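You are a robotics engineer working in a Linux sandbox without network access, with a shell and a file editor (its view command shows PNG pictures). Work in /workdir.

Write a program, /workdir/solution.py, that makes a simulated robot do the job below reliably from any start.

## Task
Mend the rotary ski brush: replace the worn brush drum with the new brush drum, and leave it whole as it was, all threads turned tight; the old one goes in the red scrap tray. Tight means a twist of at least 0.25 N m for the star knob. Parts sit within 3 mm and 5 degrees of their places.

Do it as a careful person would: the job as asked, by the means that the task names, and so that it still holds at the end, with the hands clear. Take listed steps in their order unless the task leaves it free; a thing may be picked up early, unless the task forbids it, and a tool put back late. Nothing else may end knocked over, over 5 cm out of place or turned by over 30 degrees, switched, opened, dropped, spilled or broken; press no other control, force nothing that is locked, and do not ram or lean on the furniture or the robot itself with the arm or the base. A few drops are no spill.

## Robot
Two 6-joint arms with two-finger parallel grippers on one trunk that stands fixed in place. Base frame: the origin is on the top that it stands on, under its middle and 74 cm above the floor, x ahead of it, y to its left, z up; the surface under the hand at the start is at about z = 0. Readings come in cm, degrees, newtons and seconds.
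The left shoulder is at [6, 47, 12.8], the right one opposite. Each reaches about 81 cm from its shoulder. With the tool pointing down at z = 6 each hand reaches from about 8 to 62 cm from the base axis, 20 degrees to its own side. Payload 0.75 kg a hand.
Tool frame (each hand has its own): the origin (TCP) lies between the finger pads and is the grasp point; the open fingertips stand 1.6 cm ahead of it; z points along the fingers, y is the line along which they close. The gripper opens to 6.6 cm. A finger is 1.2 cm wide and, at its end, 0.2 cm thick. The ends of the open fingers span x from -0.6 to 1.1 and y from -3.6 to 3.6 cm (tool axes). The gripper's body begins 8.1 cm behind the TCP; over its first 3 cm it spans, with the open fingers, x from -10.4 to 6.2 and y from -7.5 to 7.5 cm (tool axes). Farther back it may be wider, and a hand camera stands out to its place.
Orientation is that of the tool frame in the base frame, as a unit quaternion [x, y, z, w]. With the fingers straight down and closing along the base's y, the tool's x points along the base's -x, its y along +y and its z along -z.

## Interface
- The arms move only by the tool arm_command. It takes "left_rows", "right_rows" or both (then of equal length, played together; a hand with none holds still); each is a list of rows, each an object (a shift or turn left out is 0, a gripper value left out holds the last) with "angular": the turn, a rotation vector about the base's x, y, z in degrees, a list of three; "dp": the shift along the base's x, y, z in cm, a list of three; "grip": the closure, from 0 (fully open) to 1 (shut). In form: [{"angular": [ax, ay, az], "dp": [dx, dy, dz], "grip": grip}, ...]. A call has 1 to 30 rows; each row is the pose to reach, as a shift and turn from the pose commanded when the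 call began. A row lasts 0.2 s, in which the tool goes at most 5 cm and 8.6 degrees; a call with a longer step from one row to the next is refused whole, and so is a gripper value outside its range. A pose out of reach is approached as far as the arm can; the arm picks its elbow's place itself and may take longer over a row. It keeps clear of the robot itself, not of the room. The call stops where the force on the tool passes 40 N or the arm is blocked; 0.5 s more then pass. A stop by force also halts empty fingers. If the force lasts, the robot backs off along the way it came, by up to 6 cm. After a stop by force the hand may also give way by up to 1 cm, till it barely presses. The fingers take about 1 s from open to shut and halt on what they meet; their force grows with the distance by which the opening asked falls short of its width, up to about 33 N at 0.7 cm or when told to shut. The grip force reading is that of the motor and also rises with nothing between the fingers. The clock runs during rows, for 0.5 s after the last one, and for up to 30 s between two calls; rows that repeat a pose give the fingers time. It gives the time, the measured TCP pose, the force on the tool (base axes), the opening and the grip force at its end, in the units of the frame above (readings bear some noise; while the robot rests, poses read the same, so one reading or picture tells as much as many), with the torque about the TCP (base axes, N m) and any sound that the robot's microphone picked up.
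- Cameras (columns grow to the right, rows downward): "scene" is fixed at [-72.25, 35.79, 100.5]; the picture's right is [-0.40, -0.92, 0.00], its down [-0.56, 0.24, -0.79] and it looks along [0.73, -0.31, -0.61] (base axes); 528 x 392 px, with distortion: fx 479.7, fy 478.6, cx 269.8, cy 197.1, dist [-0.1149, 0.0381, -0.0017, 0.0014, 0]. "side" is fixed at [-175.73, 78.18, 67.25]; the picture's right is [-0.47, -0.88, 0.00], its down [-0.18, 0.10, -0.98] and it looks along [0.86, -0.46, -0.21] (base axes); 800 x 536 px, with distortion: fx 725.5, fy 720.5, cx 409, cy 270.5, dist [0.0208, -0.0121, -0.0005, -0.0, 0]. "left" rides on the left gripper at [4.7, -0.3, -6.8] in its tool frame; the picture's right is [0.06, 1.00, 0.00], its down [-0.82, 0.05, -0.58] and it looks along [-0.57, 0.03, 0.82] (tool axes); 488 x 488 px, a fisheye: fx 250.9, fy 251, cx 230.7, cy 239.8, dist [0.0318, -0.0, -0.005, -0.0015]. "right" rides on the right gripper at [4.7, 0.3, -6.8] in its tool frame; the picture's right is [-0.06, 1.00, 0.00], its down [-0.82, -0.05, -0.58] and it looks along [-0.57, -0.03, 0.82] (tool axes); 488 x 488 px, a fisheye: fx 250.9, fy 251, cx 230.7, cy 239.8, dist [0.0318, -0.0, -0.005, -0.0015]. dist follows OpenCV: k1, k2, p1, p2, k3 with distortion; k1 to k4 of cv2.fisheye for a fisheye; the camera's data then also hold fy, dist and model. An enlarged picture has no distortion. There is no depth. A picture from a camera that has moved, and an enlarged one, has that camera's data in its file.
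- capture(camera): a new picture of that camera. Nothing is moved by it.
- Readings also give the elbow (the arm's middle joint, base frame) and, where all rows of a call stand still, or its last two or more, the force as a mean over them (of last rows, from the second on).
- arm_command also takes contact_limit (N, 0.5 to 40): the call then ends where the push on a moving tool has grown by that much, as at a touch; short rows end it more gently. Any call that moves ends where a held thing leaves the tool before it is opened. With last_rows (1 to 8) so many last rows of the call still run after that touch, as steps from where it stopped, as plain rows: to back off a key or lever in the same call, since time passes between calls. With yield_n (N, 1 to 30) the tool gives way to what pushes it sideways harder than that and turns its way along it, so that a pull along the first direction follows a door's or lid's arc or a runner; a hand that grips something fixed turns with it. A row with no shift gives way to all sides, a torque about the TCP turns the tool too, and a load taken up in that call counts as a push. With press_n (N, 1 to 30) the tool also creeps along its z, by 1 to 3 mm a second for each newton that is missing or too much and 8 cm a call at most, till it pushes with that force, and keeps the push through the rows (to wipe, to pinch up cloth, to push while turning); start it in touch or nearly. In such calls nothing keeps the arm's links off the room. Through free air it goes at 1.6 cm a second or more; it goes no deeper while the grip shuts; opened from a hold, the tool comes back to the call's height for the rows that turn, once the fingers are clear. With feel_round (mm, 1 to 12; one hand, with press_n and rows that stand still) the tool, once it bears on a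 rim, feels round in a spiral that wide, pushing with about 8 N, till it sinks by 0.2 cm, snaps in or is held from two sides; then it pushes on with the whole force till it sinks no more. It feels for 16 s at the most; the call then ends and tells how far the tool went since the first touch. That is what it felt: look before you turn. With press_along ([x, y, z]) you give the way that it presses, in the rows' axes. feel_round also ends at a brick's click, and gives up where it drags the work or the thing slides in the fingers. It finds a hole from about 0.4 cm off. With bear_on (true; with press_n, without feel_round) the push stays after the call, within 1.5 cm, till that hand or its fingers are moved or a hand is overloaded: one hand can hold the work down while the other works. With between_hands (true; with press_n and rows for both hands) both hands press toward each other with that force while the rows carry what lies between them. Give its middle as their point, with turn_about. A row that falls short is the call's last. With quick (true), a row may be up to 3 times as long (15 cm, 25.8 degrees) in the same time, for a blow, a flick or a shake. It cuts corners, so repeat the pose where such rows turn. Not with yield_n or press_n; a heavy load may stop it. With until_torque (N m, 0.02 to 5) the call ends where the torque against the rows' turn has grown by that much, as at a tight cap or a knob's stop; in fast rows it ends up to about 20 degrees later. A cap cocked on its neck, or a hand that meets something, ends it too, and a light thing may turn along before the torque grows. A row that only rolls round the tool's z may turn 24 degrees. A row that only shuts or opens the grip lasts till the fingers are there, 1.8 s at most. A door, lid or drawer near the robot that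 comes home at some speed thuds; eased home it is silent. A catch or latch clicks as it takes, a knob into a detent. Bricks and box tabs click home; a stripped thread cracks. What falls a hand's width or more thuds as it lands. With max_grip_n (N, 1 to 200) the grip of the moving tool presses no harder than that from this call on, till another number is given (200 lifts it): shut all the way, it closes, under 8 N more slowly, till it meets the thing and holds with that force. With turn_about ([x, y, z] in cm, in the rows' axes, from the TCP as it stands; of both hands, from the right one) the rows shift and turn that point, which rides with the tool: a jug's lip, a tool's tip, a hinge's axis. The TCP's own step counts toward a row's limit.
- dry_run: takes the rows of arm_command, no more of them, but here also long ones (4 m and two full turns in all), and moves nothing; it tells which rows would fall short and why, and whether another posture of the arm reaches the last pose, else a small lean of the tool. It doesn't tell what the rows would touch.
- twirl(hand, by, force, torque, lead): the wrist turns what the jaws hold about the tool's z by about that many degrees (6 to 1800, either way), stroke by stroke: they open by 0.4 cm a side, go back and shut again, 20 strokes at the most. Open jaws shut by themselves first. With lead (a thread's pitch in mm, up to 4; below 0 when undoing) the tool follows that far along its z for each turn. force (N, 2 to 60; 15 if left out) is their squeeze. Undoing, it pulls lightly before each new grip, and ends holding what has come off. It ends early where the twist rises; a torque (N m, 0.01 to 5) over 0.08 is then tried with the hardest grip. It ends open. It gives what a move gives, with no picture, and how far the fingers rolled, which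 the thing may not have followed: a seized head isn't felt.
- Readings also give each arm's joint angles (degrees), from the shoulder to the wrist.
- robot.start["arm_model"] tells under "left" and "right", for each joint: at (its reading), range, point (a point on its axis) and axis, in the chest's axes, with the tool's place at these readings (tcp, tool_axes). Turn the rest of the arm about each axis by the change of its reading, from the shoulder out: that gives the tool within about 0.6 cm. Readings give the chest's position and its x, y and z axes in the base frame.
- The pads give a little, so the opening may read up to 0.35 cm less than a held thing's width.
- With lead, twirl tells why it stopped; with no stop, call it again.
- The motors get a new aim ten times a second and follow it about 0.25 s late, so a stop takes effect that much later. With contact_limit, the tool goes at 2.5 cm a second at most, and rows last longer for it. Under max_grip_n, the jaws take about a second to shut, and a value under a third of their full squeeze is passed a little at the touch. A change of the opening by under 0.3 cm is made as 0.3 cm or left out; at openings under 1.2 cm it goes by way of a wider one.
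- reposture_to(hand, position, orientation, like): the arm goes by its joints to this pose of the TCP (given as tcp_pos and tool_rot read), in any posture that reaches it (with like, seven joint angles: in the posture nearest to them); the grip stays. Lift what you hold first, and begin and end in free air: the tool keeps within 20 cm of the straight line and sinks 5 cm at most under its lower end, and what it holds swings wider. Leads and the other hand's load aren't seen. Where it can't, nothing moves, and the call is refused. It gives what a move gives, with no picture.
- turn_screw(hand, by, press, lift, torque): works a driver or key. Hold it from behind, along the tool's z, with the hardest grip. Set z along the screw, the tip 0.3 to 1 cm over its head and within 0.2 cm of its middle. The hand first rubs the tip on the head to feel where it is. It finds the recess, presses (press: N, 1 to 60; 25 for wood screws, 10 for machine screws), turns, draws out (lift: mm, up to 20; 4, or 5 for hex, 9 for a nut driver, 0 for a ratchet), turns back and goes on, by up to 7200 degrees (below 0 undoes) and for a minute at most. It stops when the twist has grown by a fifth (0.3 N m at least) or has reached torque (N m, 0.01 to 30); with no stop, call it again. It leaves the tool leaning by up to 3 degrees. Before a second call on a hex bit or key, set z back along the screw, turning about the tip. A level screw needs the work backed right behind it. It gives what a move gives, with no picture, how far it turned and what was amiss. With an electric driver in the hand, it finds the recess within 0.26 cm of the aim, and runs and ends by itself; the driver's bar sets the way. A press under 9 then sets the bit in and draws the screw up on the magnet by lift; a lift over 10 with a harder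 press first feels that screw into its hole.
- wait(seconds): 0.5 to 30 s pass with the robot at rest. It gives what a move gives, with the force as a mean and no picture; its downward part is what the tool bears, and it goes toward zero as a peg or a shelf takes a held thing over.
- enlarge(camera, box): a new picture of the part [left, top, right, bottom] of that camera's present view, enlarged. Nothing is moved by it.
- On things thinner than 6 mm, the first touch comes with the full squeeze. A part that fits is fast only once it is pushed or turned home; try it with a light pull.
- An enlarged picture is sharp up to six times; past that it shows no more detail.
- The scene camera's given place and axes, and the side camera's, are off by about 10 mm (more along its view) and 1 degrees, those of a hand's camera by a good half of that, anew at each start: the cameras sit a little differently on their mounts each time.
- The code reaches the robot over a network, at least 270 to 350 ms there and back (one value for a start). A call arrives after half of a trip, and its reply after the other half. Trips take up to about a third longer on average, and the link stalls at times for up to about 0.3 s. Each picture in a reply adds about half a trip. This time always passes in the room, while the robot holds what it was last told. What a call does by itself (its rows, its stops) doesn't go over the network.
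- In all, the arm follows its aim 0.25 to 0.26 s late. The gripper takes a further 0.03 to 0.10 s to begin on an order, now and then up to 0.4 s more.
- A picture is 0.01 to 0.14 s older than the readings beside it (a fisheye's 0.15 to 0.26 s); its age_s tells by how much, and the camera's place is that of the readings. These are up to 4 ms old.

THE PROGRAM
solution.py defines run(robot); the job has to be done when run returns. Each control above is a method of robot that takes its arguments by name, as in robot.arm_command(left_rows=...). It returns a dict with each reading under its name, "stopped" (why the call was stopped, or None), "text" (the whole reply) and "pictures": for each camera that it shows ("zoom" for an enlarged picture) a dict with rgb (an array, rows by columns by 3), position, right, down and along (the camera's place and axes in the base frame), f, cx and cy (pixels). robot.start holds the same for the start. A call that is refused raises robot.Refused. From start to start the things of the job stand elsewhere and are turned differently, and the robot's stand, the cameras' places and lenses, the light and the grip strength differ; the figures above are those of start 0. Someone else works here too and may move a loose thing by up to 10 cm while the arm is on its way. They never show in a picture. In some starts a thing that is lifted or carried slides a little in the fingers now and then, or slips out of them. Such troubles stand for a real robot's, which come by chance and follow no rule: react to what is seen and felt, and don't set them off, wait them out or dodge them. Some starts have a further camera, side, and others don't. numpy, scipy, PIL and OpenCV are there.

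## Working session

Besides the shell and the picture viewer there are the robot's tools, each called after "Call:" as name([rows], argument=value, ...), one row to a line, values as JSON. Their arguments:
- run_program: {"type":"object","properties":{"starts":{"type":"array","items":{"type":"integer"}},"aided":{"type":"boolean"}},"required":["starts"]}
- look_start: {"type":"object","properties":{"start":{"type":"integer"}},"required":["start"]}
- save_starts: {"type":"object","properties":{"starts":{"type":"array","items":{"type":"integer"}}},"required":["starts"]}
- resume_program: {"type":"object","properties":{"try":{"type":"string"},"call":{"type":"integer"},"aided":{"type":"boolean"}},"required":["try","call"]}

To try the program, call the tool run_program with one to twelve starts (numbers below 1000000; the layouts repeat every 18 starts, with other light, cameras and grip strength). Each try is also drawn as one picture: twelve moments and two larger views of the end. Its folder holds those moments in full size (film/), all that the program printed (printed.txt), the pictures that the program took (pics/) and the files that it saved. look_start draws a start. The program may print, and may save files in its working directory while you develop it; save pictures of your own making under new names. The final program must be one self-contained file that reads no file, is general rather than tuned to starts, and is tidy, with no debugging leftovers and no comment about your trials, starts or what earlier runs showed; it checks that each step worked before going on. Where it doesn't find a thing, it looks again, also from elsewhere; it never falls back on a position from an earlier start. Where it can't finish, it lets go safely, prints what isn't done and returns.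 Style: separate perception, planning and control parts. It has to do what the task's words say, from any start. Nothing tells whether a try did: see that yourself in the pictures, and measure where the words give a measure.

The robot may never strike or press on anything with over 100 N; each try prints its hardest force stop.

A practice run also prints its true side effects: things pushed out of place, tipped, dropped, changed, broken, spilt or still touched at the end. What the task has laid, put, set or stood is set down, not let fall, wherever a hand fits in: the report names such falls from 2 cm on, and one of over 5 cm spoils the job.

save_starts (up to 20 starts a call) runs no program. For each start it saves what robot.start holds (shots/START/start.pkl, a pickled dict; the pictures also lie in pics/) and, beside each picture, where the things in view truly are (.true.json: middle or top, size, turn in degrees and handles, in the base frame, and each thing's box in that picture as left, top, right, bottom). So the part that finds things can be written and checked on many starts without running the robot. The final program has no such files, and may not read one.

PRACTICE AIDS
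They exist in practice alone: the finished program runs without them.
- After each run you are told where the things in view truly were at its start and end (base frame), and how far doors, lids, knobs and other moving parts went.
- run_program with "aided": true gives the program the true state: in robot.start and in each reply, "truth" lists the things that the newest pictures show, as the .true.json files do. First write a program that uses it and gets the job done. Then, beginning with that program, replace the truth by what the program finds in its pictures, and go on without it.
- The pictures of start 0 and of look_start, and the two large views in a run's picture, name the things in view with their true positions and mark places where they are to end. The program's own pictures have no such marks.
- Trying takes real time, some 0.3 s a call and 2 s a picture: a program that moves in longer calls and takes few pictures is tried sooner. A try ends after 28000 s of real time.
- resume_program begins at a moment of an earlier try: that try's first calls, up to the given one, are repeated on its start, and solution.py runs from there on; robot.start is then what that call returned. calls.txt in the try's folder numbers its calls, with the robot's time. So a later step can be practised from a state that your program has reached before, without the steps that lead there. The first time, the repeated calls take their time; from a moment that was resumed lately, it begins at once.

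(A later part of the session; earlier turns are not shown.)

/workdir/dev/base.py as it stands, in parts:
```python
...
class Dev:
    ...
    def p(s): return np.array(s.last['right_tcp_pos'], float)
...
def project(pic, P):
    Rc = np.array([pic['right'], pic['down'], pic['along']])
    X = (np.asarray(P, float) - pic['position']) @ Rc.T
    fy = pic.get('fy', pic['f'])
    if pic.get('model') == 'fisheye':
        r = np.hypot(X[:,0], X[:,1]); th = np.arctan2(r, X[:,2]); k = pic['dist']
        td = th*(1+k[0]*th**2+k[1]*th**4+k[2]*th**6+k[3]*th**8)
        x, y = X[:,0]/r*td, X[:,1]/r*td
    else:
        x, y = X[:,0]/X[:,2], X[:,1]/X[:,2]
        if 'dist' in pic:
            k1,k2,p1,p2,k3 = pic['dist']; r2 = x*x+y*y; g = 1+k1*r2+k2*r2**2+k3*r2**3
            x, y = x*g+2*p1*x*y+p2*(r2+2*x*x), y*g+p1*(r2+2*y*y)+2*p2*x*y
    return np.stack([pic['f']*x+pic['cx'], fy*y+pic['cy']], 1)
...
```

View /workdir/tmp/m.png

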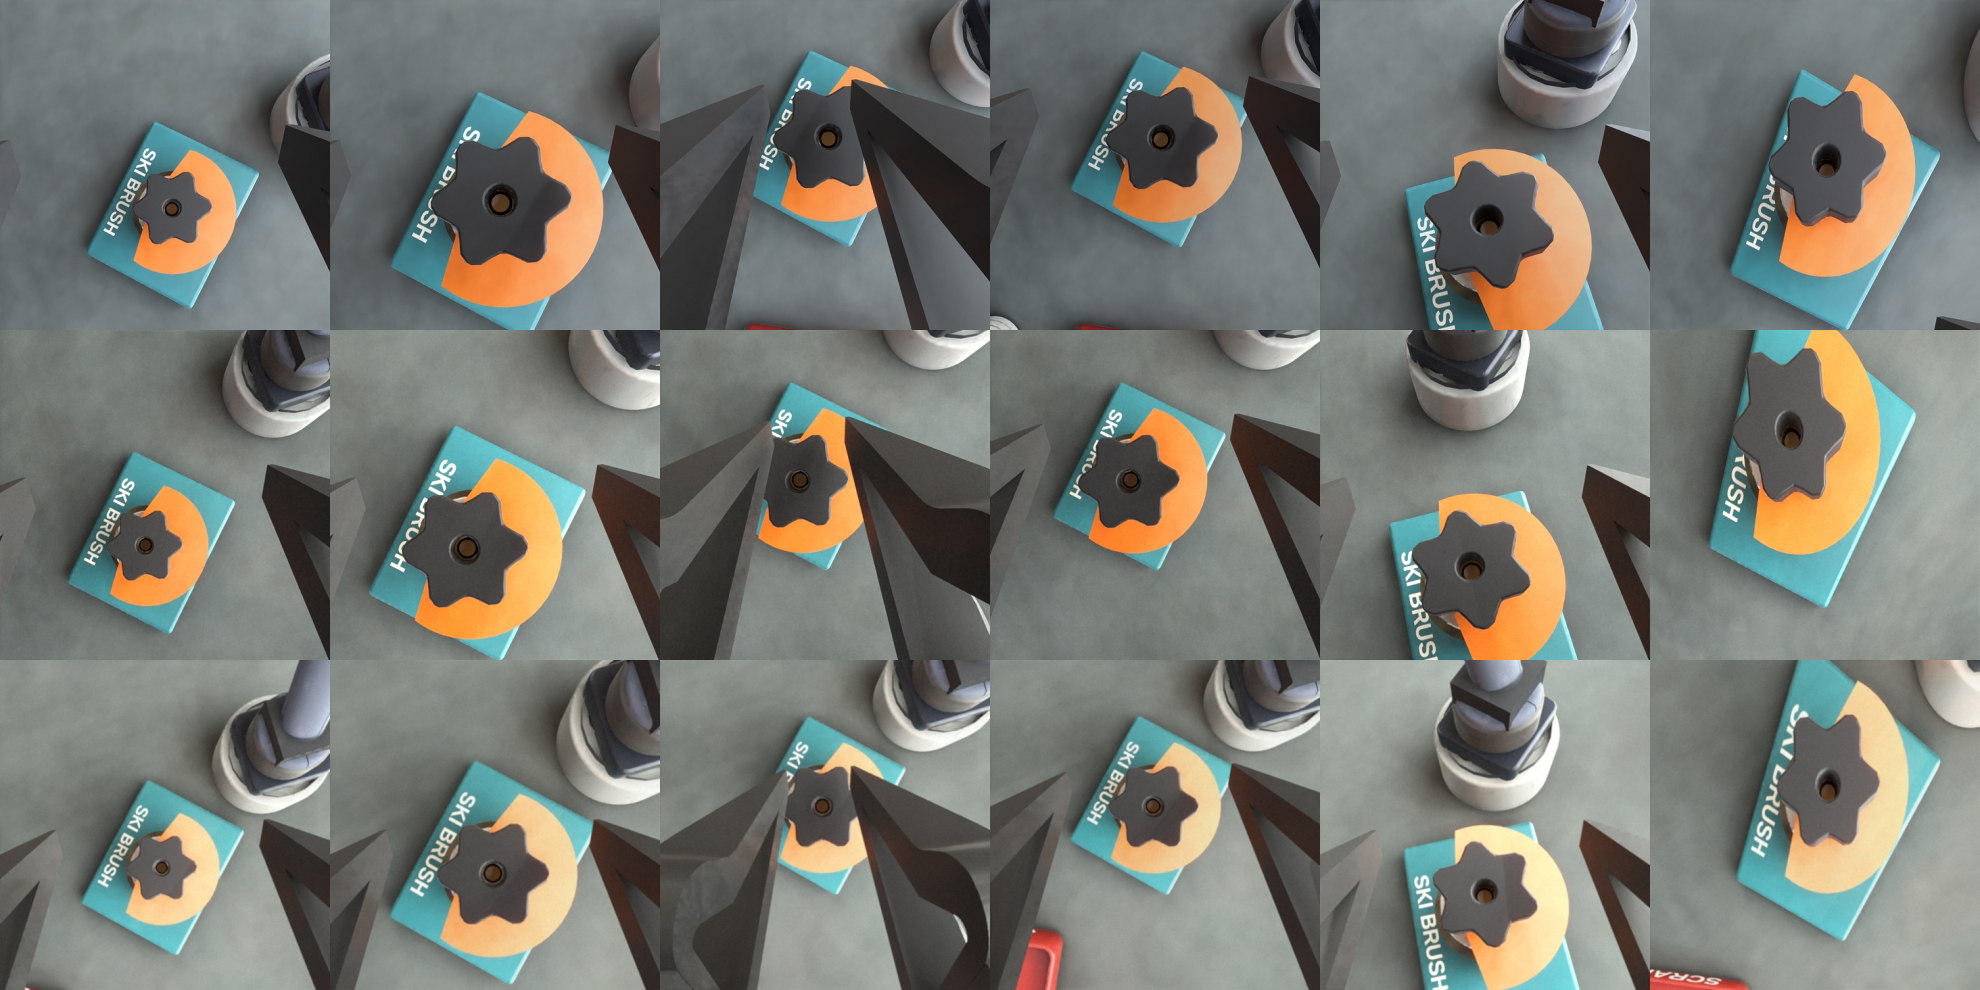

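View /workdir/tmp/m2.png

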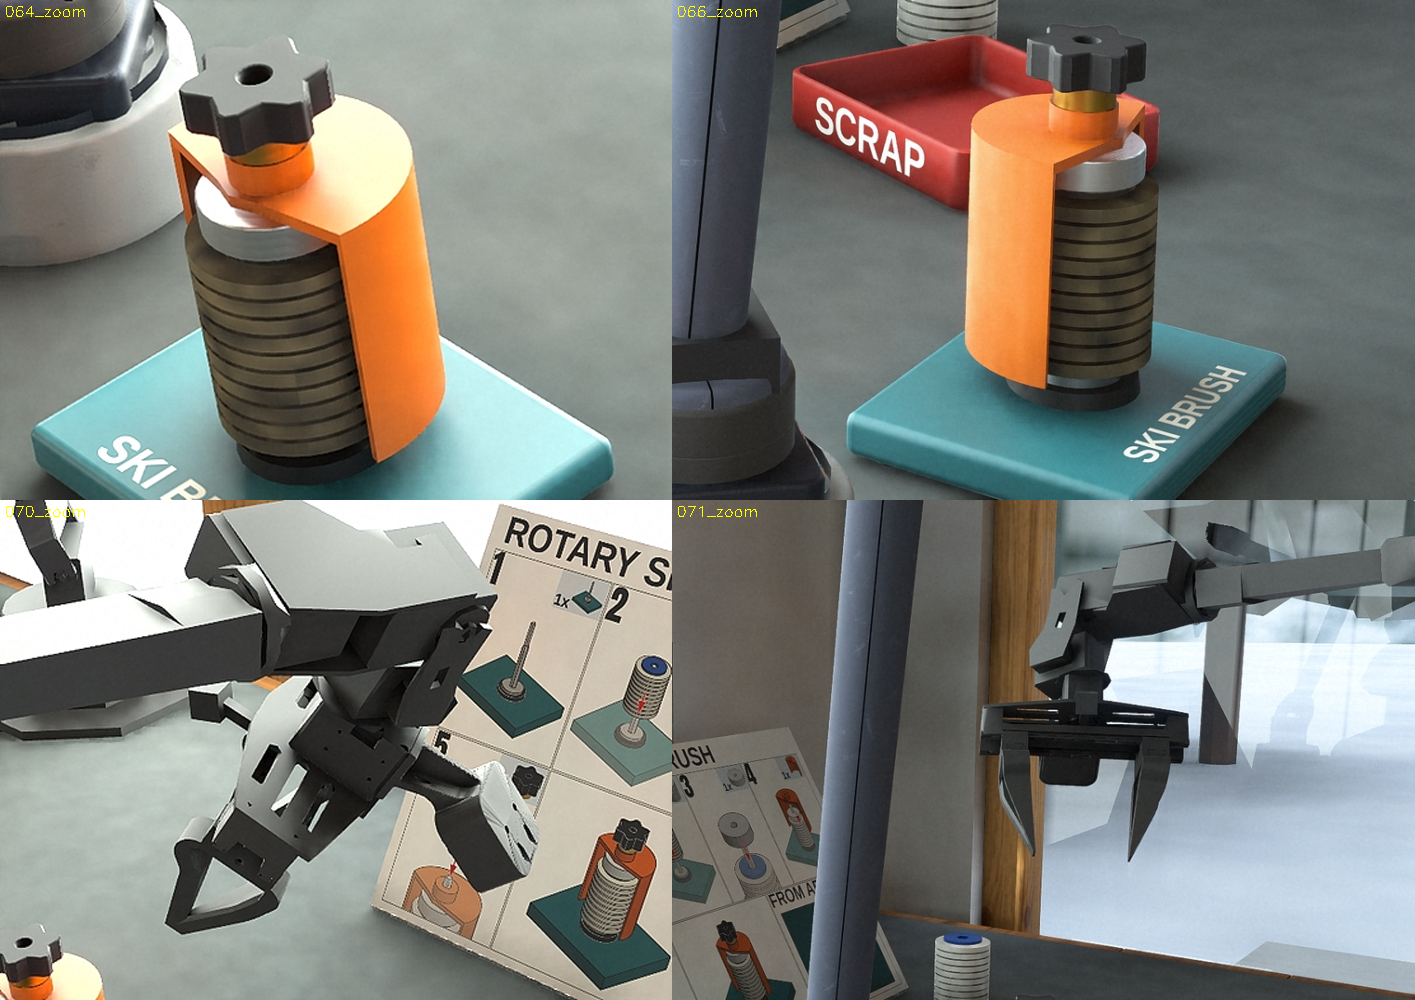

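```bash
cd /workdir; python3 - <<'EOF'
import pickle, cv2, numpy as np
D=pickle.load(open(f'runs/009_start1/data.pkl','rb'))
for i in (2,3,4,5): print(D[i][1]['right_grip_width'], {k:v for k,v in D[i][3].items() if k in('f','cx','cy')})
ims=[cv2.resize(D[i][3]['rgb'][:,:,::-1],None,fx=2,fy=2,interpolation=cv2.INTER_CUBIC) for i in (2,4)]
ims=[np.clip(255*(im/255.)**0.6,0,255).astype(np.uint8)[60:760] for im in ims]
cv2.imwrite('tmp/m.png',np.hstack(ims))
EOF
```

```text
4.6 {'f': 377.9, 'cx': 222.5, 'cy': 198.6}
2.6 {'f': 377.9, 'cx': 222.5, 'cy': 198.6}
0.0 {'f': 377.9, 'cx': 222.5, 'cy': 198.6}
6.6 {'f': 377.9, 'cx': 222.5, 'cy': 198.6}
```

View /workdir/tmp/m.png

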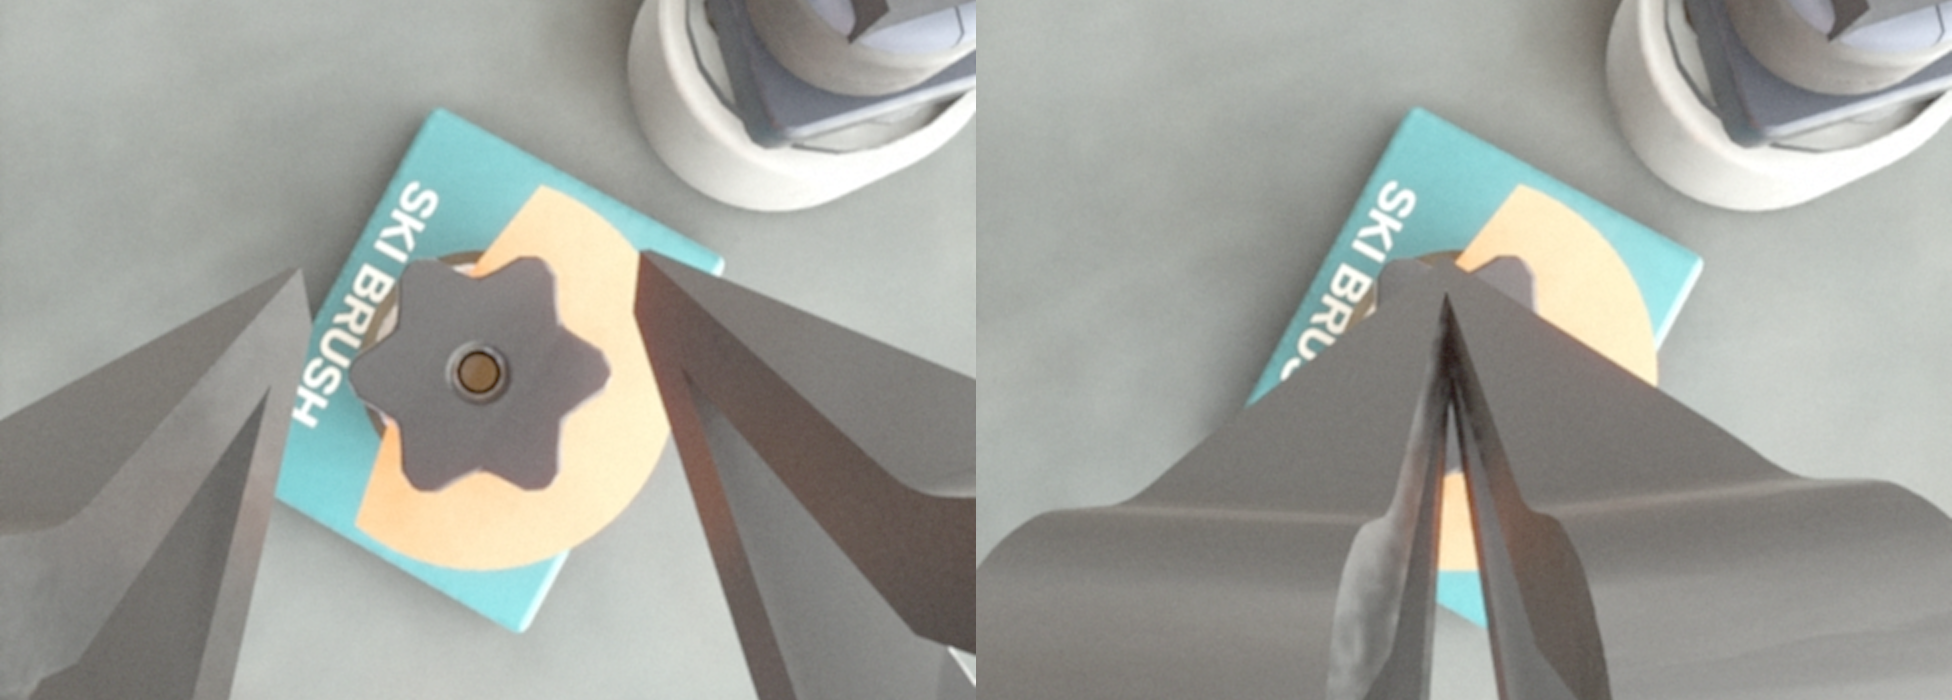

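```bash
cd /workdir; cat > dev/vis.py <<'EOF'
import numpy as np, cv2, pickle
from scipy.optimize import least_squares
from scipy.spatial.transform import Rotation as Rot
np.set_printoptions(precision=3, suppress=True, linewidth=160)
def rot(v): return Rot.from_rotvec(v, degrees=True).as_matrix()
class View:
    def __init__(s, pic):
        s.pic = pic; s.rgb = pic['rgb']; s.p = np.array(pic['position'], float)
        s.R = Rot.from_matrix(np.array([pic['right'], pic['down'], pic['along']]).T).as_matrix()
        s.img = cv2.GaussianBlur(np.log(s.rgb.astype(np.float32) + 12), (0, 0), 0.9)
    def proj(s, X):
        pic = s.pic; fy = pic.get('fy', pic['f'])
        if pic.get('model') == 'fisheye':
            r = np.hypot(X[:,0], X[:,1])+1e-9; th = np.arctan2(r, X[:,2]); k = pic['dist']
            td = th*(1+k[0]*th**2+k[1]*th**4+k[2]*th**6+k[3]*th**8)
            x, y = X[:,0]/r*td, X[:,1]/r*td
        else:
            x, y = X[:,0]/X[:,2], X[:,1]/X[:,2]
            if 'dist' in pic:
                k1,k2,p1,p2,k3 = pic['dist']; r2 = x*x+y*y; g = 1+k1*r2+k2*r2**2+k3*r2**3
                x, y = x*g+2*p1*x*y+p2*(r2+2*x*x), y*g+p1*(r2+2*y*y)+2*p2*x*y
        return np.stack([pic['f']*x+pic['cx'], fy*y+pic['cy']], 1)
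    def edges(s, X, X2, reach, w=None):
        u = s.proj(X); t = s.proj(X2) - u; t /= np.linalg.norm(t, axis=1, keepdims=True)+1e-12
        n = np.stack([t[:,1], -t[:,0]], 1)
        ss = np.arange(-reach-1, reach+1.01, 0.5)
        prof = 0
        for a in (-1.5, 0, 1.5):
            q = (u[:,None] + ss[None,:,None]*n[:,None] + a*t[:,None]).astype(np.float32)
            prof = prof + cv2.remap(s.img, q[...,0], q[...,1], cv2.INTER_LINEAR, borderMode=cv2.BORDER_REPLICATE)/3
        g = prof[:,2:] - prof[:,:-2]; ss = ss[1:-1]
        if w is None: sc = np.linalg.norm(g, axis=2)
        else: sc = np.where(np.abs(w).sum(1)[:,None] > 0, np.einsum('nsc,nc->ns', g, w), np.linalg.norm(g, axis=2))
        pk = (sc[:,1:-1] >= sc[:,2:]) & (sc[:,1:-1] > sc[:,:-2])
        sw = np.where(pk, sc[:,1:-1], 0) * np.exp(-0.5*(ss[1:-1]/reach)**2)
        i = sw.argmax(1)+1; k = np.arange(len(u))
        a, b, c = sc[k,i-1], sc[k,i], sc[k,i+1]
        off = ss[i] + 0.25*np.clip((a-c)/(a-2*b+c-1e-9), -1, 1)
        h, wd = s.rgb.shape[:2]
        ok = (sw.max(1) > 0.015) & (u[:,0]>2) & (u[:,0]<wd-3) & (u[:,1]>2) & (u[:,1]<h-3)
        return u + off[:,None]*n, n, ok*np.clip(b/0.06, 0, 1)
def fit(views, model, x0, prior=None, reaches=(12, 8, 5, 3, 2.5), verbose=False):
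    """model(x) -> per view (X, X2, w) in camera frame"""
    x = np.array(x0, float)
    for reach in reaches:
        T = [v.edges(*m[:2], reach, m[2]) for v, m in zip(views, model(x))]
        def res(x):
            return np.concatenate([((v.proj(m[0]) - t[0])*t[1]).sum(1) for v, m, t in zip(views, model(x), T)])
        w0 = np.concatenate([t[2] for t in T]); sc = max(0.5, reach/4)
        for it in range(4):
            r = res(x); J = np.stack([(res(x + 1e-4*e) - r)/1e-4 for e in np.eye(len(x))], 1)
            for k in range(4):
                if k == 0: dx = np.zeros(len(x))
                rr = r + J@dx
                w = w0/(1+(rr/(sc*(3 if it+k == 0 else 1)))**2)**1.5
                A = J.T@(J*w[:,None]); b = -J.T@(w*r)
                if prior is not None: A = A + np.diag(1/np.array(prior, float)**2); b = b - (x-x0)/np.array(prior, float)**2
                dx = np.linalg.solve(A + 1e-6*np.eye(len(x)), b)
            x = x + dx
            if np.abs(dx).max() < 1e-3: break
    r = res(x)
    return x, float(np.mean((np.abs(r) < 1) & (w0 > 0))), r, w0
def draw(v, X, scale=2, col=(0,255,0), im=None):
    if im is None: im = cv2.resize(np.clip(255*(v.rgb[:,:,::-1]/255.)**0.7,0,255).astype(np.uint8), None, fx=scale, fy=scale, interpolation=cv2.INTER_CUBIC)
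    for u in (v.proj(X)+0.5)*scale-0.5:
        if np.isfinite(u).all() and np.abs(u).max() < 1e4: cv2.circle(im, (int(u[0]*16), int(u[1]*16)), 16, col, -1, cv2.LINE_AA, 4)
    return im
def seg(a, b, n, lo=0.05, hi=0.95):
    t = np.linspace(lo, hi, n)[:,None]; a = np.array(a, float); b = np.array(b, float)
    return a + t*(b-a), a + (t+1e-3)*(b-a)
def arc(r, z, n, a0=0, a1=360, c=(0,0)):
    a = np.radians(a0 + (np.arange(n)+0.5)/n*(a1-a0))
    f = lambda a: np.stack([c[0]+r*np.cos(a), c[1]+r*np.sin(a), np.full(n, z)], 1)
    return f(a), f(a+1e-3)
def cat(*cs): return np.concatenate([c[0] for c in cs]), np.concatenate([c[1] for c in cs])
EOF
python3 - <<'EOF'
import sys; sys.path.insert(0,'dev')
from vis import *
for s in range(18):
    d=pickle.load(open(f'shots/{s}/start.pkl','rb')); p=d['pictures']['right']; v=View(p)
    Rt=Rot.from_quat(d['right_tool_rot']).as_matrix()
    print(s, Rt.T@(v.p-d['right_tcp_pos']), Rot.from_matrix(Rt.T@v.R).as_euler('ZYX',degrees=True), p['f'],p['cx'],p['cy'],p['rgb'].shape)
ims=[cv2.resize(cv2.imread(f'shots/{s}/pics/000_right.png'),(325,325),interpolation=cv2.INTER_AREA) for s in range(18)]
cv2.imwrite('tmp/m.png',np.vstack([np.hstack(ims[i*6:i*6+6]) for i in range(3)]))
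EOF
```

```text
0 [ 4.725  0.28  -6.886] [ 93.334   0.045 -35.165] 250.9 230.7 239.8 (488, 488, 3)
1 [ 4.709  0.281 -6.867] [ 93.402   0.033 -35.084] 250.9 230.7 239.8 (488, 488, 3)
2 [ 4.74   0.3   -6.898] [ 93.436   0.001 -35.205] 250.9 230.7 239.8 (488, 488, 3)
3 [ 4.712  0.29  -6.867] [ 93.351   0.067 -35.041] 250.9 230.7 239.8 (488, 488, 3)
4 [ 4.701  0.304 -6.875] [ 93.487  -0.038 -35.099] 250.9 230.7 239.8 (488, 488, 3)
5 [ 4.705  0.317 -6.867] [ 93.469  -0.114 -35.085] 250.9 230.7 239.8 (488, 488, 3)
6 [ 4.711  0.275 -6.888] [ 93.316   0.047 -35.144] 250.9 230.7 239.8 (488, 488, 3)
7 [ 4.697  0.249 -6.867] [ 93.506   0.055 -35.087] 250.9 230.7 239.8 (488, 488, 3)
8 [ 4.663  0.325 -6.877] [ 93.448  -0.151 -35.023] 250.9 230.7 239.8 (488, 488, 3)
9 [ 4.71   0.284 -6.868] [ 93.487   0.008 -35.121] 250.9 230.7 239.8 (488, 488, 3)
10 [ 4.728  0.316 -6.867] [ 93.425  -0.062 -35.285] 250.9 230.7 239.8 (488, 488, 3)
11 [ 4.686  0.288 -6.877] [ 93.568  -0.052 -35.021] 250.9 230.7 239.8 (488, 488, 3)
12 [ 4.684  0.252 -6.878] [ 93.501   0.114 -35.058] 250.9 230.7 239.8 (488, 488, 3)
13 [ 4.686  0.294 -6.868] [ 93.408   0.056 -35.142] 250.9 230.7 239.8 (488, 488, 3)
14 [ 4.711  0.26  -6.906] [ 93.457  -0.005 -35.09 ] 250.9 230.7 239.8 (488, 488, 3)
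15 [ 4.726  0.274 -6.887] [ 93.413  -0.009 -35.195] 250.9 230.7 239.8 (488, 488, 3)
16 [ 4.677  0.305 -6.888] [ 93.423  -0.09  -35.109] 250.9 230.7 239.8 (488, 488, 3)
17 [ 4.694  0.273 -6.866] [ 93.54   -0.083 -35.132] 250.9 230.7 239.8 (488, 488, 3)
```

View /workdir/tmp/m.png

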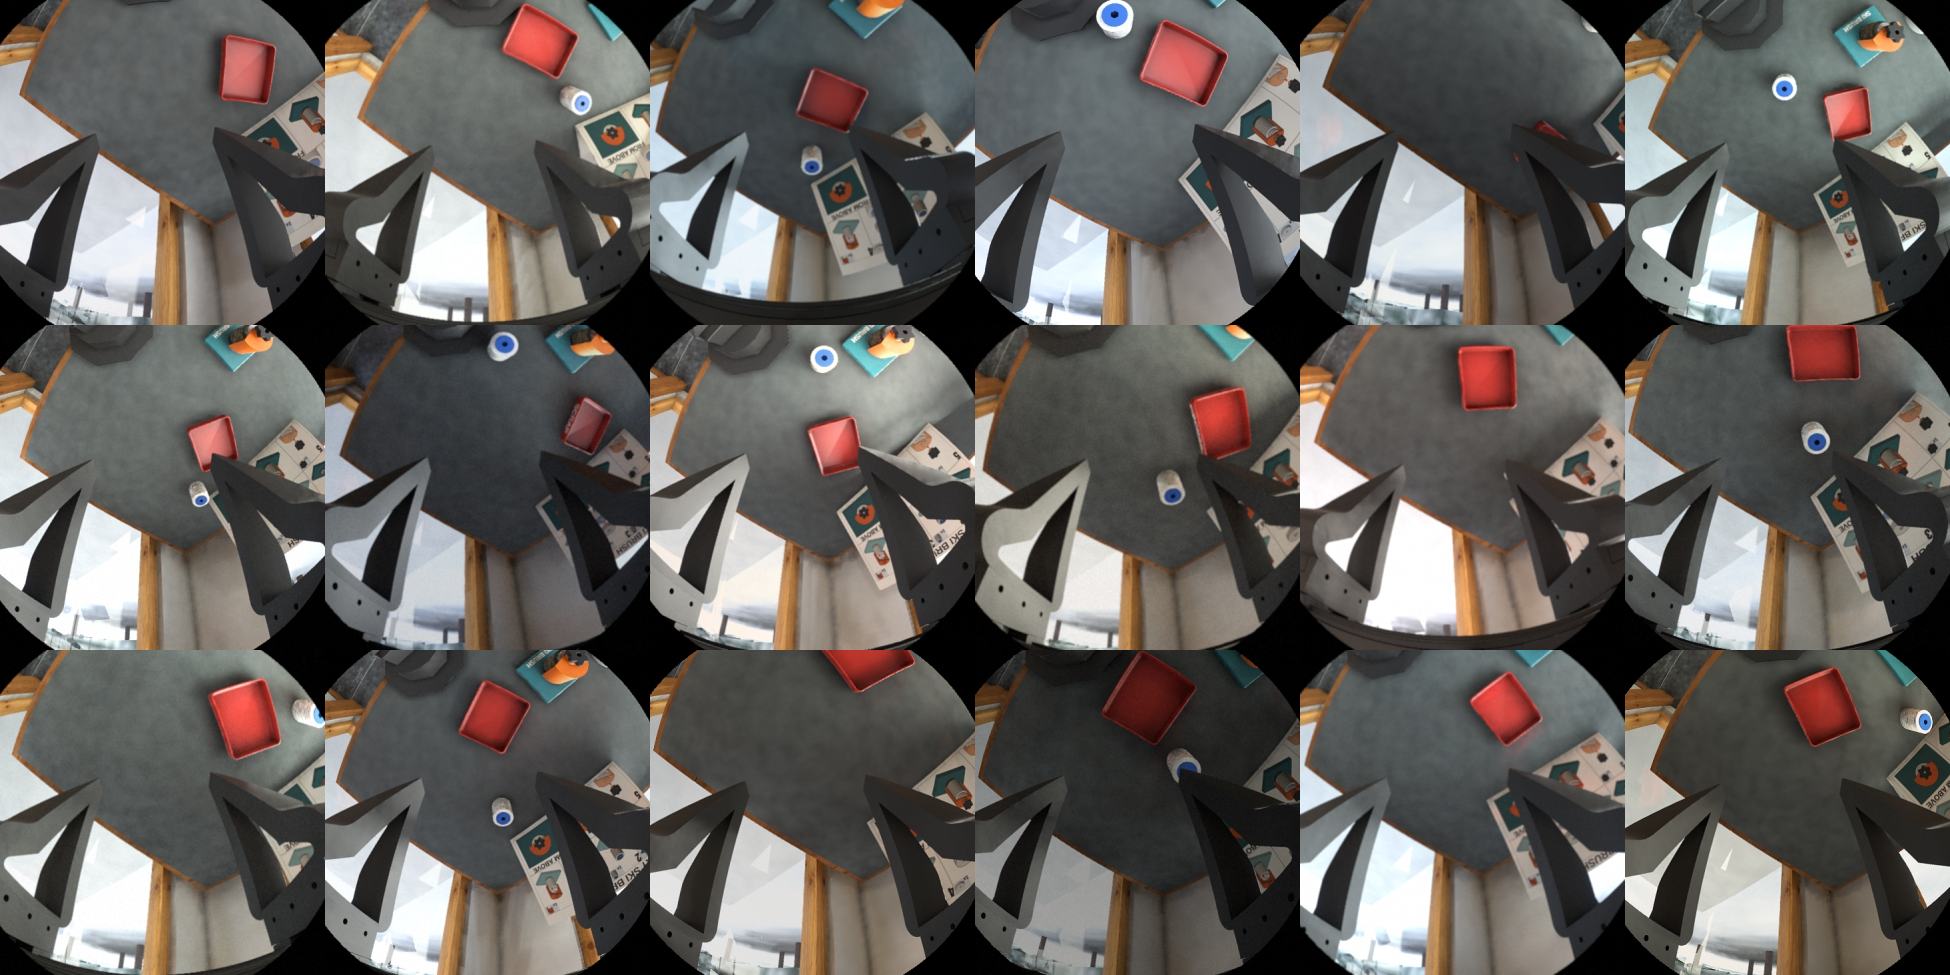

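```bash
cd /workdir; cat > dev/fingers.py <<'EOF'
import sys; sys.path.insert(0,'dev')
from vis import *
CP=np.array([4.70,0.29,-6.877]); CR=Rot.from_euler('ZYX',[93.44,0,-35.12],degrees=True).as_matrix()
D={s:pickle.load(open(f'runs/009_start{s}/data.pkl','rb')) for s in (1,3,6,9)}
# initial lines from start 1 annotation
def ray(u,v): return CR@np.array([(u/2-222.5)/377.9,((v+60)/2-198.6)/377.9,1])
off1=np.array([0.6,-0.39,-0.57])
def back(u,v,y):
    r=ray(u,v); o=CP+off1; return o+r*(y-o[1])/r[1]
for n,(u,v,dy) in dict(A=(641,251,0),B=(635,310,0),B2=(757,700,0.1),Ao=(654,250,0.17),Ao2=(976,378,1.5),A2=(895,485,0.1),W=(683,372,0.03),W1=(800,700,.1),W2=(920,635,.1)).items():
    print(n, back(u,v,2.3+dy)-[0,2.3,0])
EOF
python3 dev/fingers.py
```

```text
A [0.116 0.    1.775]
B [-0.859  0.     1.778]
B2 [-1.699  0.1   -3.621]
Ao [0.136 0.17  1.748]
Ao2 [ 1.421  1.5   -2.826]
A2 [ 1.803  0.1   -4.242]
W [-0.222  0.03  -0.518]
W1 [-0.752  0.1   -4.15 ]
W2 [ 1.23   0.1   -4.869]
```

```bash
cd /workdir; cat > dev/fingers.py <<'EOF'
import sys; sys.path.insert(0,'dev')
from vis import *
import itertools
CP=np.array([4.70,0.29,-6.877]); CR=Rot.from_euler('ZYX',[93.44,0,-35.12],degrees=True).as_matrix()
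D={s:pickle.load(open(f'runs/009_start{s}/data.pkl','rb')) for s in (1,3,6,9)}
L0=np.array([[[.3,0,1.6],[-.68,0,1.6]], [[-.68,0,1.6],[-1.5,.1,-3.8]], [[.32,.17,1.6],[1.6,1.5,-3.0]], [[.3,0,1.6],[1.98,.1,-4.4]],
    [[-.04,.03,-.7],[-.57,.1,-4.3]], [[-.04,.03,-.7],[1.41,.1,-5.0]]])
NS=[6,16,14,10,6,6]
def pts(L,w,d):
    c=cat(*[seg(l[0],l[1],n) for l,n in zip(L,NS)]); out=[]
    for X in c:
        X=X+[0,w/2,0]; X=np.concatenate([X,X*[1,-1,1]])
        out.append((X-CP-d[:3])@(rot(d[3:])@CR))
    return out[0],out[1],None
def search(views,ws,L):
    best=[]
    G=[]
    for v in views:
        gx=cv2.Sobel(v.img,cv2.CV_32F,1,0).mean(2)/8; gy=cv2.Sobel(v.img,cv2.CV_32F,0,1).mean(2)/8
        m=np.hypot(gx,gy)+0.01
        G.append([cv2.GaussianBlur(a,(0,0),2) for a in (gx*gx/m/m,gx*gy/m/m,gy*gy/m/m)])
    for d in itertools.product(np.arange(-1.2,1.21,.12),repeat=3):
        sc=0
        for v,w,g in zip(views,ws,G):
            X,X2,_=pts(L,w,np.array([*d,0,0,0])); u=v.proj(X); t=v.proj(X2)-u; t/=np.linalg.norm(t,axis=1,keepdims=True)
            i=np.clip(np.round(u).astype(int),0,487); a,b,c=[q[i[:,1],i[:,0]] for q in g]
            sc+=np.mean((a-c)*(t[:,1]**2-t[:,0]**2)-4*b*t[:,0]*t[:,1])
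        best.append((sc/len(views),d))
    return max(best)
V={s:[View(D[s][i][3]) for i in (2,3,5)] for s in D}; W=[4.6,2.6,6.6]
off={}
for s in D:
    sc,d=search(V[s],W,L0)
    x,q,r,w=fit(V[s],lambda x:[pts(L0,w,x) for w in W],[*d,0,0,0],prior=[5,5,5,.3,.3,.3],reaches=(6,4,3)); off[s]=x; print(s,sc,d,x,q)
def mk(x):
    L=L0.copy(); L[:,:,:2]+=x[:24].reshape(6,2,2); L[0,:,2]+=x[24:26]; return L
def model(x):
    L=mk(x); return [pts(L,w,x[26+6*k:32+6*k]) for k in range(4) for w in W]
x0=np.concatenate([np.zeros(26)]+[np.r_[off[s][:3],0,0,0] for s in D])
x,q,r,w=fit([v for s in D for v in V[s]],model,x0,prior=[.1]*26+[1,1,1,.15,.15,.15]*4,reaches=(6,5,4,3,3,2))
print(q,np.median(np.abs(r))); print(repr(mk(x))); print(x[26:].reshape(4,6))
pickle.dump(mk(x),open('tmp/L.pkl','wb'))
M=model(x); vs=[v for s in D for v in V[s]]
cv2.imwrite('tmp/m.png',np.vstack([np.hstack([draw(vs[i],M[i][0],1.3) for i in r]) for r in ((0,1,2),(6,7,8))]))
EOF
time python3 dev/fingers.py
```

```text
1 0.3742721980151836 (np.float64(0.5999999999999983), np.float64(-0.24000000000000088), np.float64(-0.48000000000000065)) [ 0.649 -0.182 -0.52   0.593 -0.004  0.177] 0.514367816091954
3 0.258274732576636 (np.float64(-1.2), np.float64(-1.1102230246251565e-15), np.float64(1.1999999999999977)) [-1.161 -0.063  1.307 -0.335 -0.618  0.009] 0.4109195402298851
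6 0.29837334956426004 (np.float64(-0.48000000000000065), np.float64(-1.1102230246251565e-15), np.float64(0.11999999999999877)) [-0.52   0.021  0.39  -0.11  -0.48  -0.1  ] 0.49712643678160917
9 0.3684582051419692 (np.float64(-0.24000000000000088), np.float64(-0.8400000000000003), np.float64(-0.24000000000000088)) [-0.191 -0.785 -0.174  0.647 -0.519  0.288] 0.5086206896551724
0.5854885057471264 0.600481038553864
array([[[ 0.273,  0.005,  1.383],
        [-0.693,  0.047,  1.482]],

       [[-0.565,  0.068,  1.6  ],
        [-1.789,  0.344, -3.8  ]],

       [[ 0.489,  0.16 ,  1.6  ],
        [ 1.627,  1.741, -3.   ]],

       [[ 0.471,  0.068,  1.6  ],
        [ 1.937,  0.339, -4.4  ]],

       [[-0.126,  0.208, -0.7  ],
        [-0.614,  0.229, -4.3  ]],

       [[-0.015,  0.234, -0.7  ],
        [ 1.396,  0.251, -5.   ]]])
[[ 0.891 -0.294 -0.787  0.047  0.16  -0.081]
 [-0.973 -0.029  0.997 -0.002 -0.031 -0.014]
 [-0.302  0.054  0.096  0.024 -0.145 -0.063]
 [-0.008 -0.874 -0.445  0.193 -0.068  0.021]]
real	0m24.236s
user	0m25.985s
sys	0m0.240s
```

View /workdir/tmp/m.png

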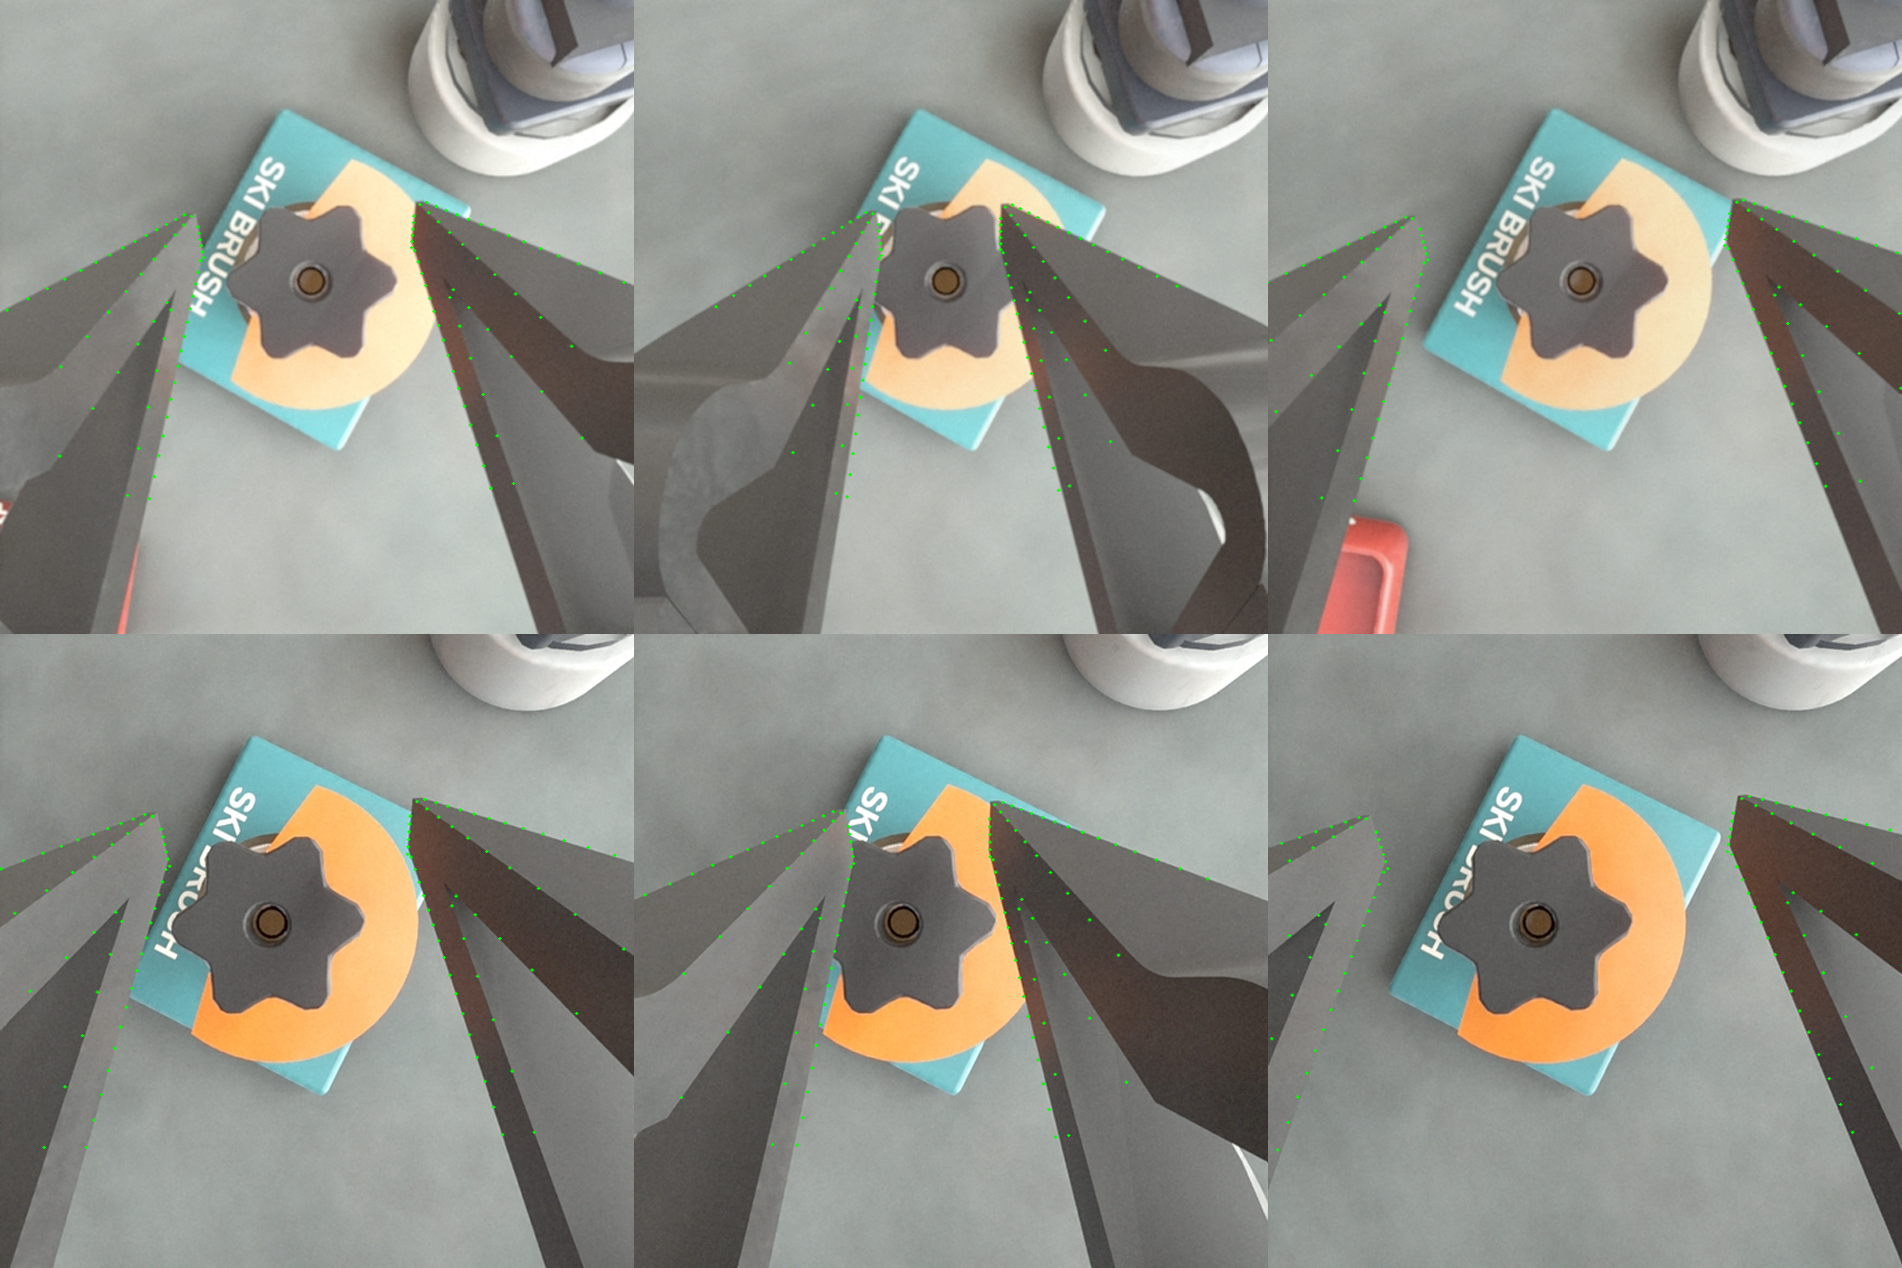

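```bash
cd /workdir; cat > dev/fingers2.py <<'EOF'
exec(open('dev/fingers.py').read().split("V={s:")[0])
V={s:[View(D[s][i][3]) for i in (2,3,5)] for s in D}; W=[4.6,2.6,6.6]
L0=pickle.load(open('tmp/L.pkl','rb'))
off=np.array([[ 0.891,-0.294,-0.787],[-0.973,-0.029,0.997],[-0.302,0.054,0.096],[-0.008,-0.874,-0.445]])
L0[[1,3,4,5],1,1]=0.5; L0[1,1,0]-=0.15
def mk(x):
    L=L0.copy(); L[:,:,:2]+=x[:24].reshape(6,2,2); L[0,:,2]+=x[24]; return L
def model(x):
    L=mk(x); return [pts(L,w,x[26+6*k:32+6*k]) for k in range(4) for w in W]
x0=np.concatenate([np.zeros(26)]+[np.r_[o,0,0,0] for o in off])
vs=[v for s in D for v in V[s]]
x,q,r,w=fit(vs,model,x0,prior=[.3]*26+[1,1,1,.15,.15,.15]*4,reaches=(12,12,10,10,8,8,6,6,5,4,3,3,2))
print(q,np.median(np.abs(r))); print(repr(mk(x))); print(x[26:].reshape(4,6))
rr=r.reshape(12,2,-1); k=0
for n in NS: print(np.median(np.abs(rr[:,:,k:k+n]),axis=(0,2))); k+=n
pickle.dump(mk(x),open('tmp/L2.pkl','wb'))
M=model(x)
cv2.imwrite('tmp/m.png',np.hstack([draw(vs[i],M[i][0],1.3) for i in (1,3,11)]))
EOF
time python3 dev/fingers2.py
```

```text
0.7464080459770115 0.2523624579337138
array([[[ 0.279, -0.026,  1.214],
        [-0.719,  0.028,  1.313]],

       [[-0.118, -0.052,  1.6  ],
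        [-2.076,  0.509, -3.8  ]],

       [[ 0.665,  0.002,  1.6  ],
        [ 1.604,  2.069, -3.   ]],

       [[ 0.663, -0.033,  1.6  ],
        [ 1.861,  0.604, -4.4  ]],

       [[ 0.037,  0.201, -0.7  ],
        [-1.224,  0.553, -4.3  ]],

       [[ 0.142,  0.209, -0.7  ],
        [ 1.081,  0.616, -5.   ]]])
[[ 1.033 -0.278 -0.817  0.13   0.067 -0.074]
 [-0.852 -0.068  0.935 -0.298  0.079 -0.118]
 [-0.172  0.078  0.04   0.228 -0.112 -0.065]
 [ 0.118 -0.863 -0.492  0.202 -0.06   0.077]]
[0.404 0.479]
[0.162 0.241]
[0.157 0.161]
[0.185 0.555]
[0.426 0.305]
[0.361 0.932]
real	0m4.908s
user	0m8.972s
sys	0m0.156s
```

```bash
cd /workdir; cat > dev/fingers3.py <<'EOF'
exec(open('dev/fingers.py').read().split("V={s:")[0])
import time
L=pickle.load(open('tmp/L2.pkl','rb'))
def at(l,z): return l[0]+(l[1]-l[0])*(z-l[0][2])/(l[1][2]-l[0][2])
for i in (1,2,3): L[i,0]=at(L[i],1.22)
L[0]=[L[3,0],L[1,0]]
L[:,:,2]+=0.38
print(repr(L))
def search2(v,w,L):
    gx=cv2.Sobel(v.img,cv2.CV_32F,1,0).mean(2)/8; gy=cv2.Sobel(v.img,cv2.CV_32F,0,1).mean(2)/8
    m=gx*gx+gy*gy+0.008**2
    a,b=[cv2.GaussianBlur(q,(0,0),1.5) for q in ((gx*gx-gy*gy)/m,2*gx*gy/m)]
    X,X2,_=pts(L,w,np.zeros(6))
    g=np.array(list(itertools.product(np.arange(-1.2,1.21,.1),np.arange(-1.2,1.21,.1),np.arange(-2.1,2.11,.15))))
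    u=v.proj((X[None]-g[:,None]).reshape(-1,3)); t=v.proj((X2[None]-g[:,None]).reshape(-1,3))-u; t/=np.linalg.norm(t,axis=1,keepdims=True)
    i=np.clip(np.round(u).astype(int),0,487)
    sc=(a[i[:,1],i[:,0]]*(t[:,1]**2-t[:,0]**2)-2*b[i[:,1],i[:,0]]*t[:,0]*t[:,1]).reshape(len(g),-1).mean(1)
    return sc.max(), CR@g[sc.argmax()]
O=[]
for s in range(18):
    d=pickle.load(open(f'shots/{s}/start.pkl','rb')); v=View(d['pictures']['right']); t0=time.time()
    sc,o=search2(v,6.6,L)
    x,q,r,w=fit([v],lambda x:[pts(L,6.6,x)],[*o,0,0,0],prior=[5,5,5,.2,.2,.2],reaches=(4,3,2)); O.append(x)
    print(s,round(sc,2),x,CR.T@x[:3],round(q,2),round(time.time()-t0,1))
O=np.array(O); print(O.mean(0),(O[:,:3]@CR).mean(0),(O[:,:3]@CR).std(0))
pickle.dump(L,open('tmp/L3.pkl','wb'))
EOF
python3 dev/fingers3.py
```

```text
array([[[ 0.739,  0.007,  1.6  ],
        [-0.255, -0.013,  1.6  ]],

       [[-0.255, -0.013,  1.6  ],
        [-2.076,  0.509, -3.42 ]],

       [[ 0.742,  0.173,  1.6  ],
        [ 1.604,  2.069, -2.62 ]],

       [[ 0.739,  0.007,  1.6  ],
        [ 1.861,  0.604, -4.02 ]],

       [[ 0.037,  0.201, -0.32 ],
        [-1.224,  0.553, -3.92 ]],

       [[ 0.142,  0.209, -0.32 ],
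        [ 1.081,  0.616, -4.62 ]]])
0 0.73 [-0.174 -0.077  0.387  0.002 -0.207  0.075] [-0.067 -0.077  0.419] 0.84 0.7
1 0.73 [ 1.028 -0.258 -0.406 -0.059 -0.025  0.064] [-0.319 -0.593 -0.913] 0.89 0.6
2 0.72 [ 0.178  0.374 -0.864 -0.115 -0.055  0.198] [ 0.362  0.333 -0.822] 0.82 0.5
3 0.71 [-0.859 -0.033  1.329 -0.133  0.02  -0.07 ] [ 0.018 -0.061  1.582] 0.93 0.6
4 0.7 [-0.344  0.015  0.217 -0.094  0.011  0.191] [0.035 0.155 0.375] 0.93 0.6
5 0.75 [ 0.688 -0.071 -0.165  0.022  0.001 -0.124] [-0.112 -0.463 -0.527] 0.89 0.5
6 0.64 [-0.187  0.084  0.437  0.045 -0.111 -0.006] [ 0.095 -0.103  0.462] 0.87 0.5
7 0.69 [-0.081 -0.371 -0.066 -0.018 -0.055  0.033] [-0.365  0.123  0.005] 0.87 0.6
8 0.67 [-0.282  0.064 -0.245 -0.012 -0.086  0.138] [ 0.08   0.369 -0.041] 0.83 0.6
9 0.69 [ 0.116 -0.885 -0.182  0.063  0.008  0.011] [-0.891  0.053 -0.185] 0.83 0.5
10 0.69 [ 0.767 -0.013 -0.58  -0.014 -0.108  0.029] [-0.059 -0.292 -0.915] 0.67 0.5
11 0.55 [ 0.039  0.072 -0.242 -0.048 -0.132  0.066] [ 0.07   0.104 -0.223] 0.89 0.5
12 0.71 [-0.186 -0.093 -0.386 -0.061 -0.153  0.089] [-0.081  0.379 -0.205] 0.86 0.6
13 0.64 [-0.362 -0.02  -0.007  0.135 -0.189 -0.077] [0.001 0.301 0.203] 0.89 0.5
14 0.7 [-0.332 -0.117  0.398  0.    -0.24   0.013] [-0.097  0.048  0.521] 0.88 0.5
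15 0.63 [-0.548  0.404 -0.02   0.115 -0.218 -0.052] [0.436 0.439 0.284] 0.91 0.7
16 0.69 [-0.727  0.267  0.488 -0.159 -0.092  0.301] [0.31  0.299 0.807] 0.76 0.6
17 0.63 [-0.229 -0.187  0.478  0.154 -0.065 -0.291] [-0.172 -0.079  0.529] 0.9 0.5
[-0.083 -0.047  0.032 -0.01  -0.094  0.033] [-0.042  0.052  0.075] [0.289 0.284 0.624]
```

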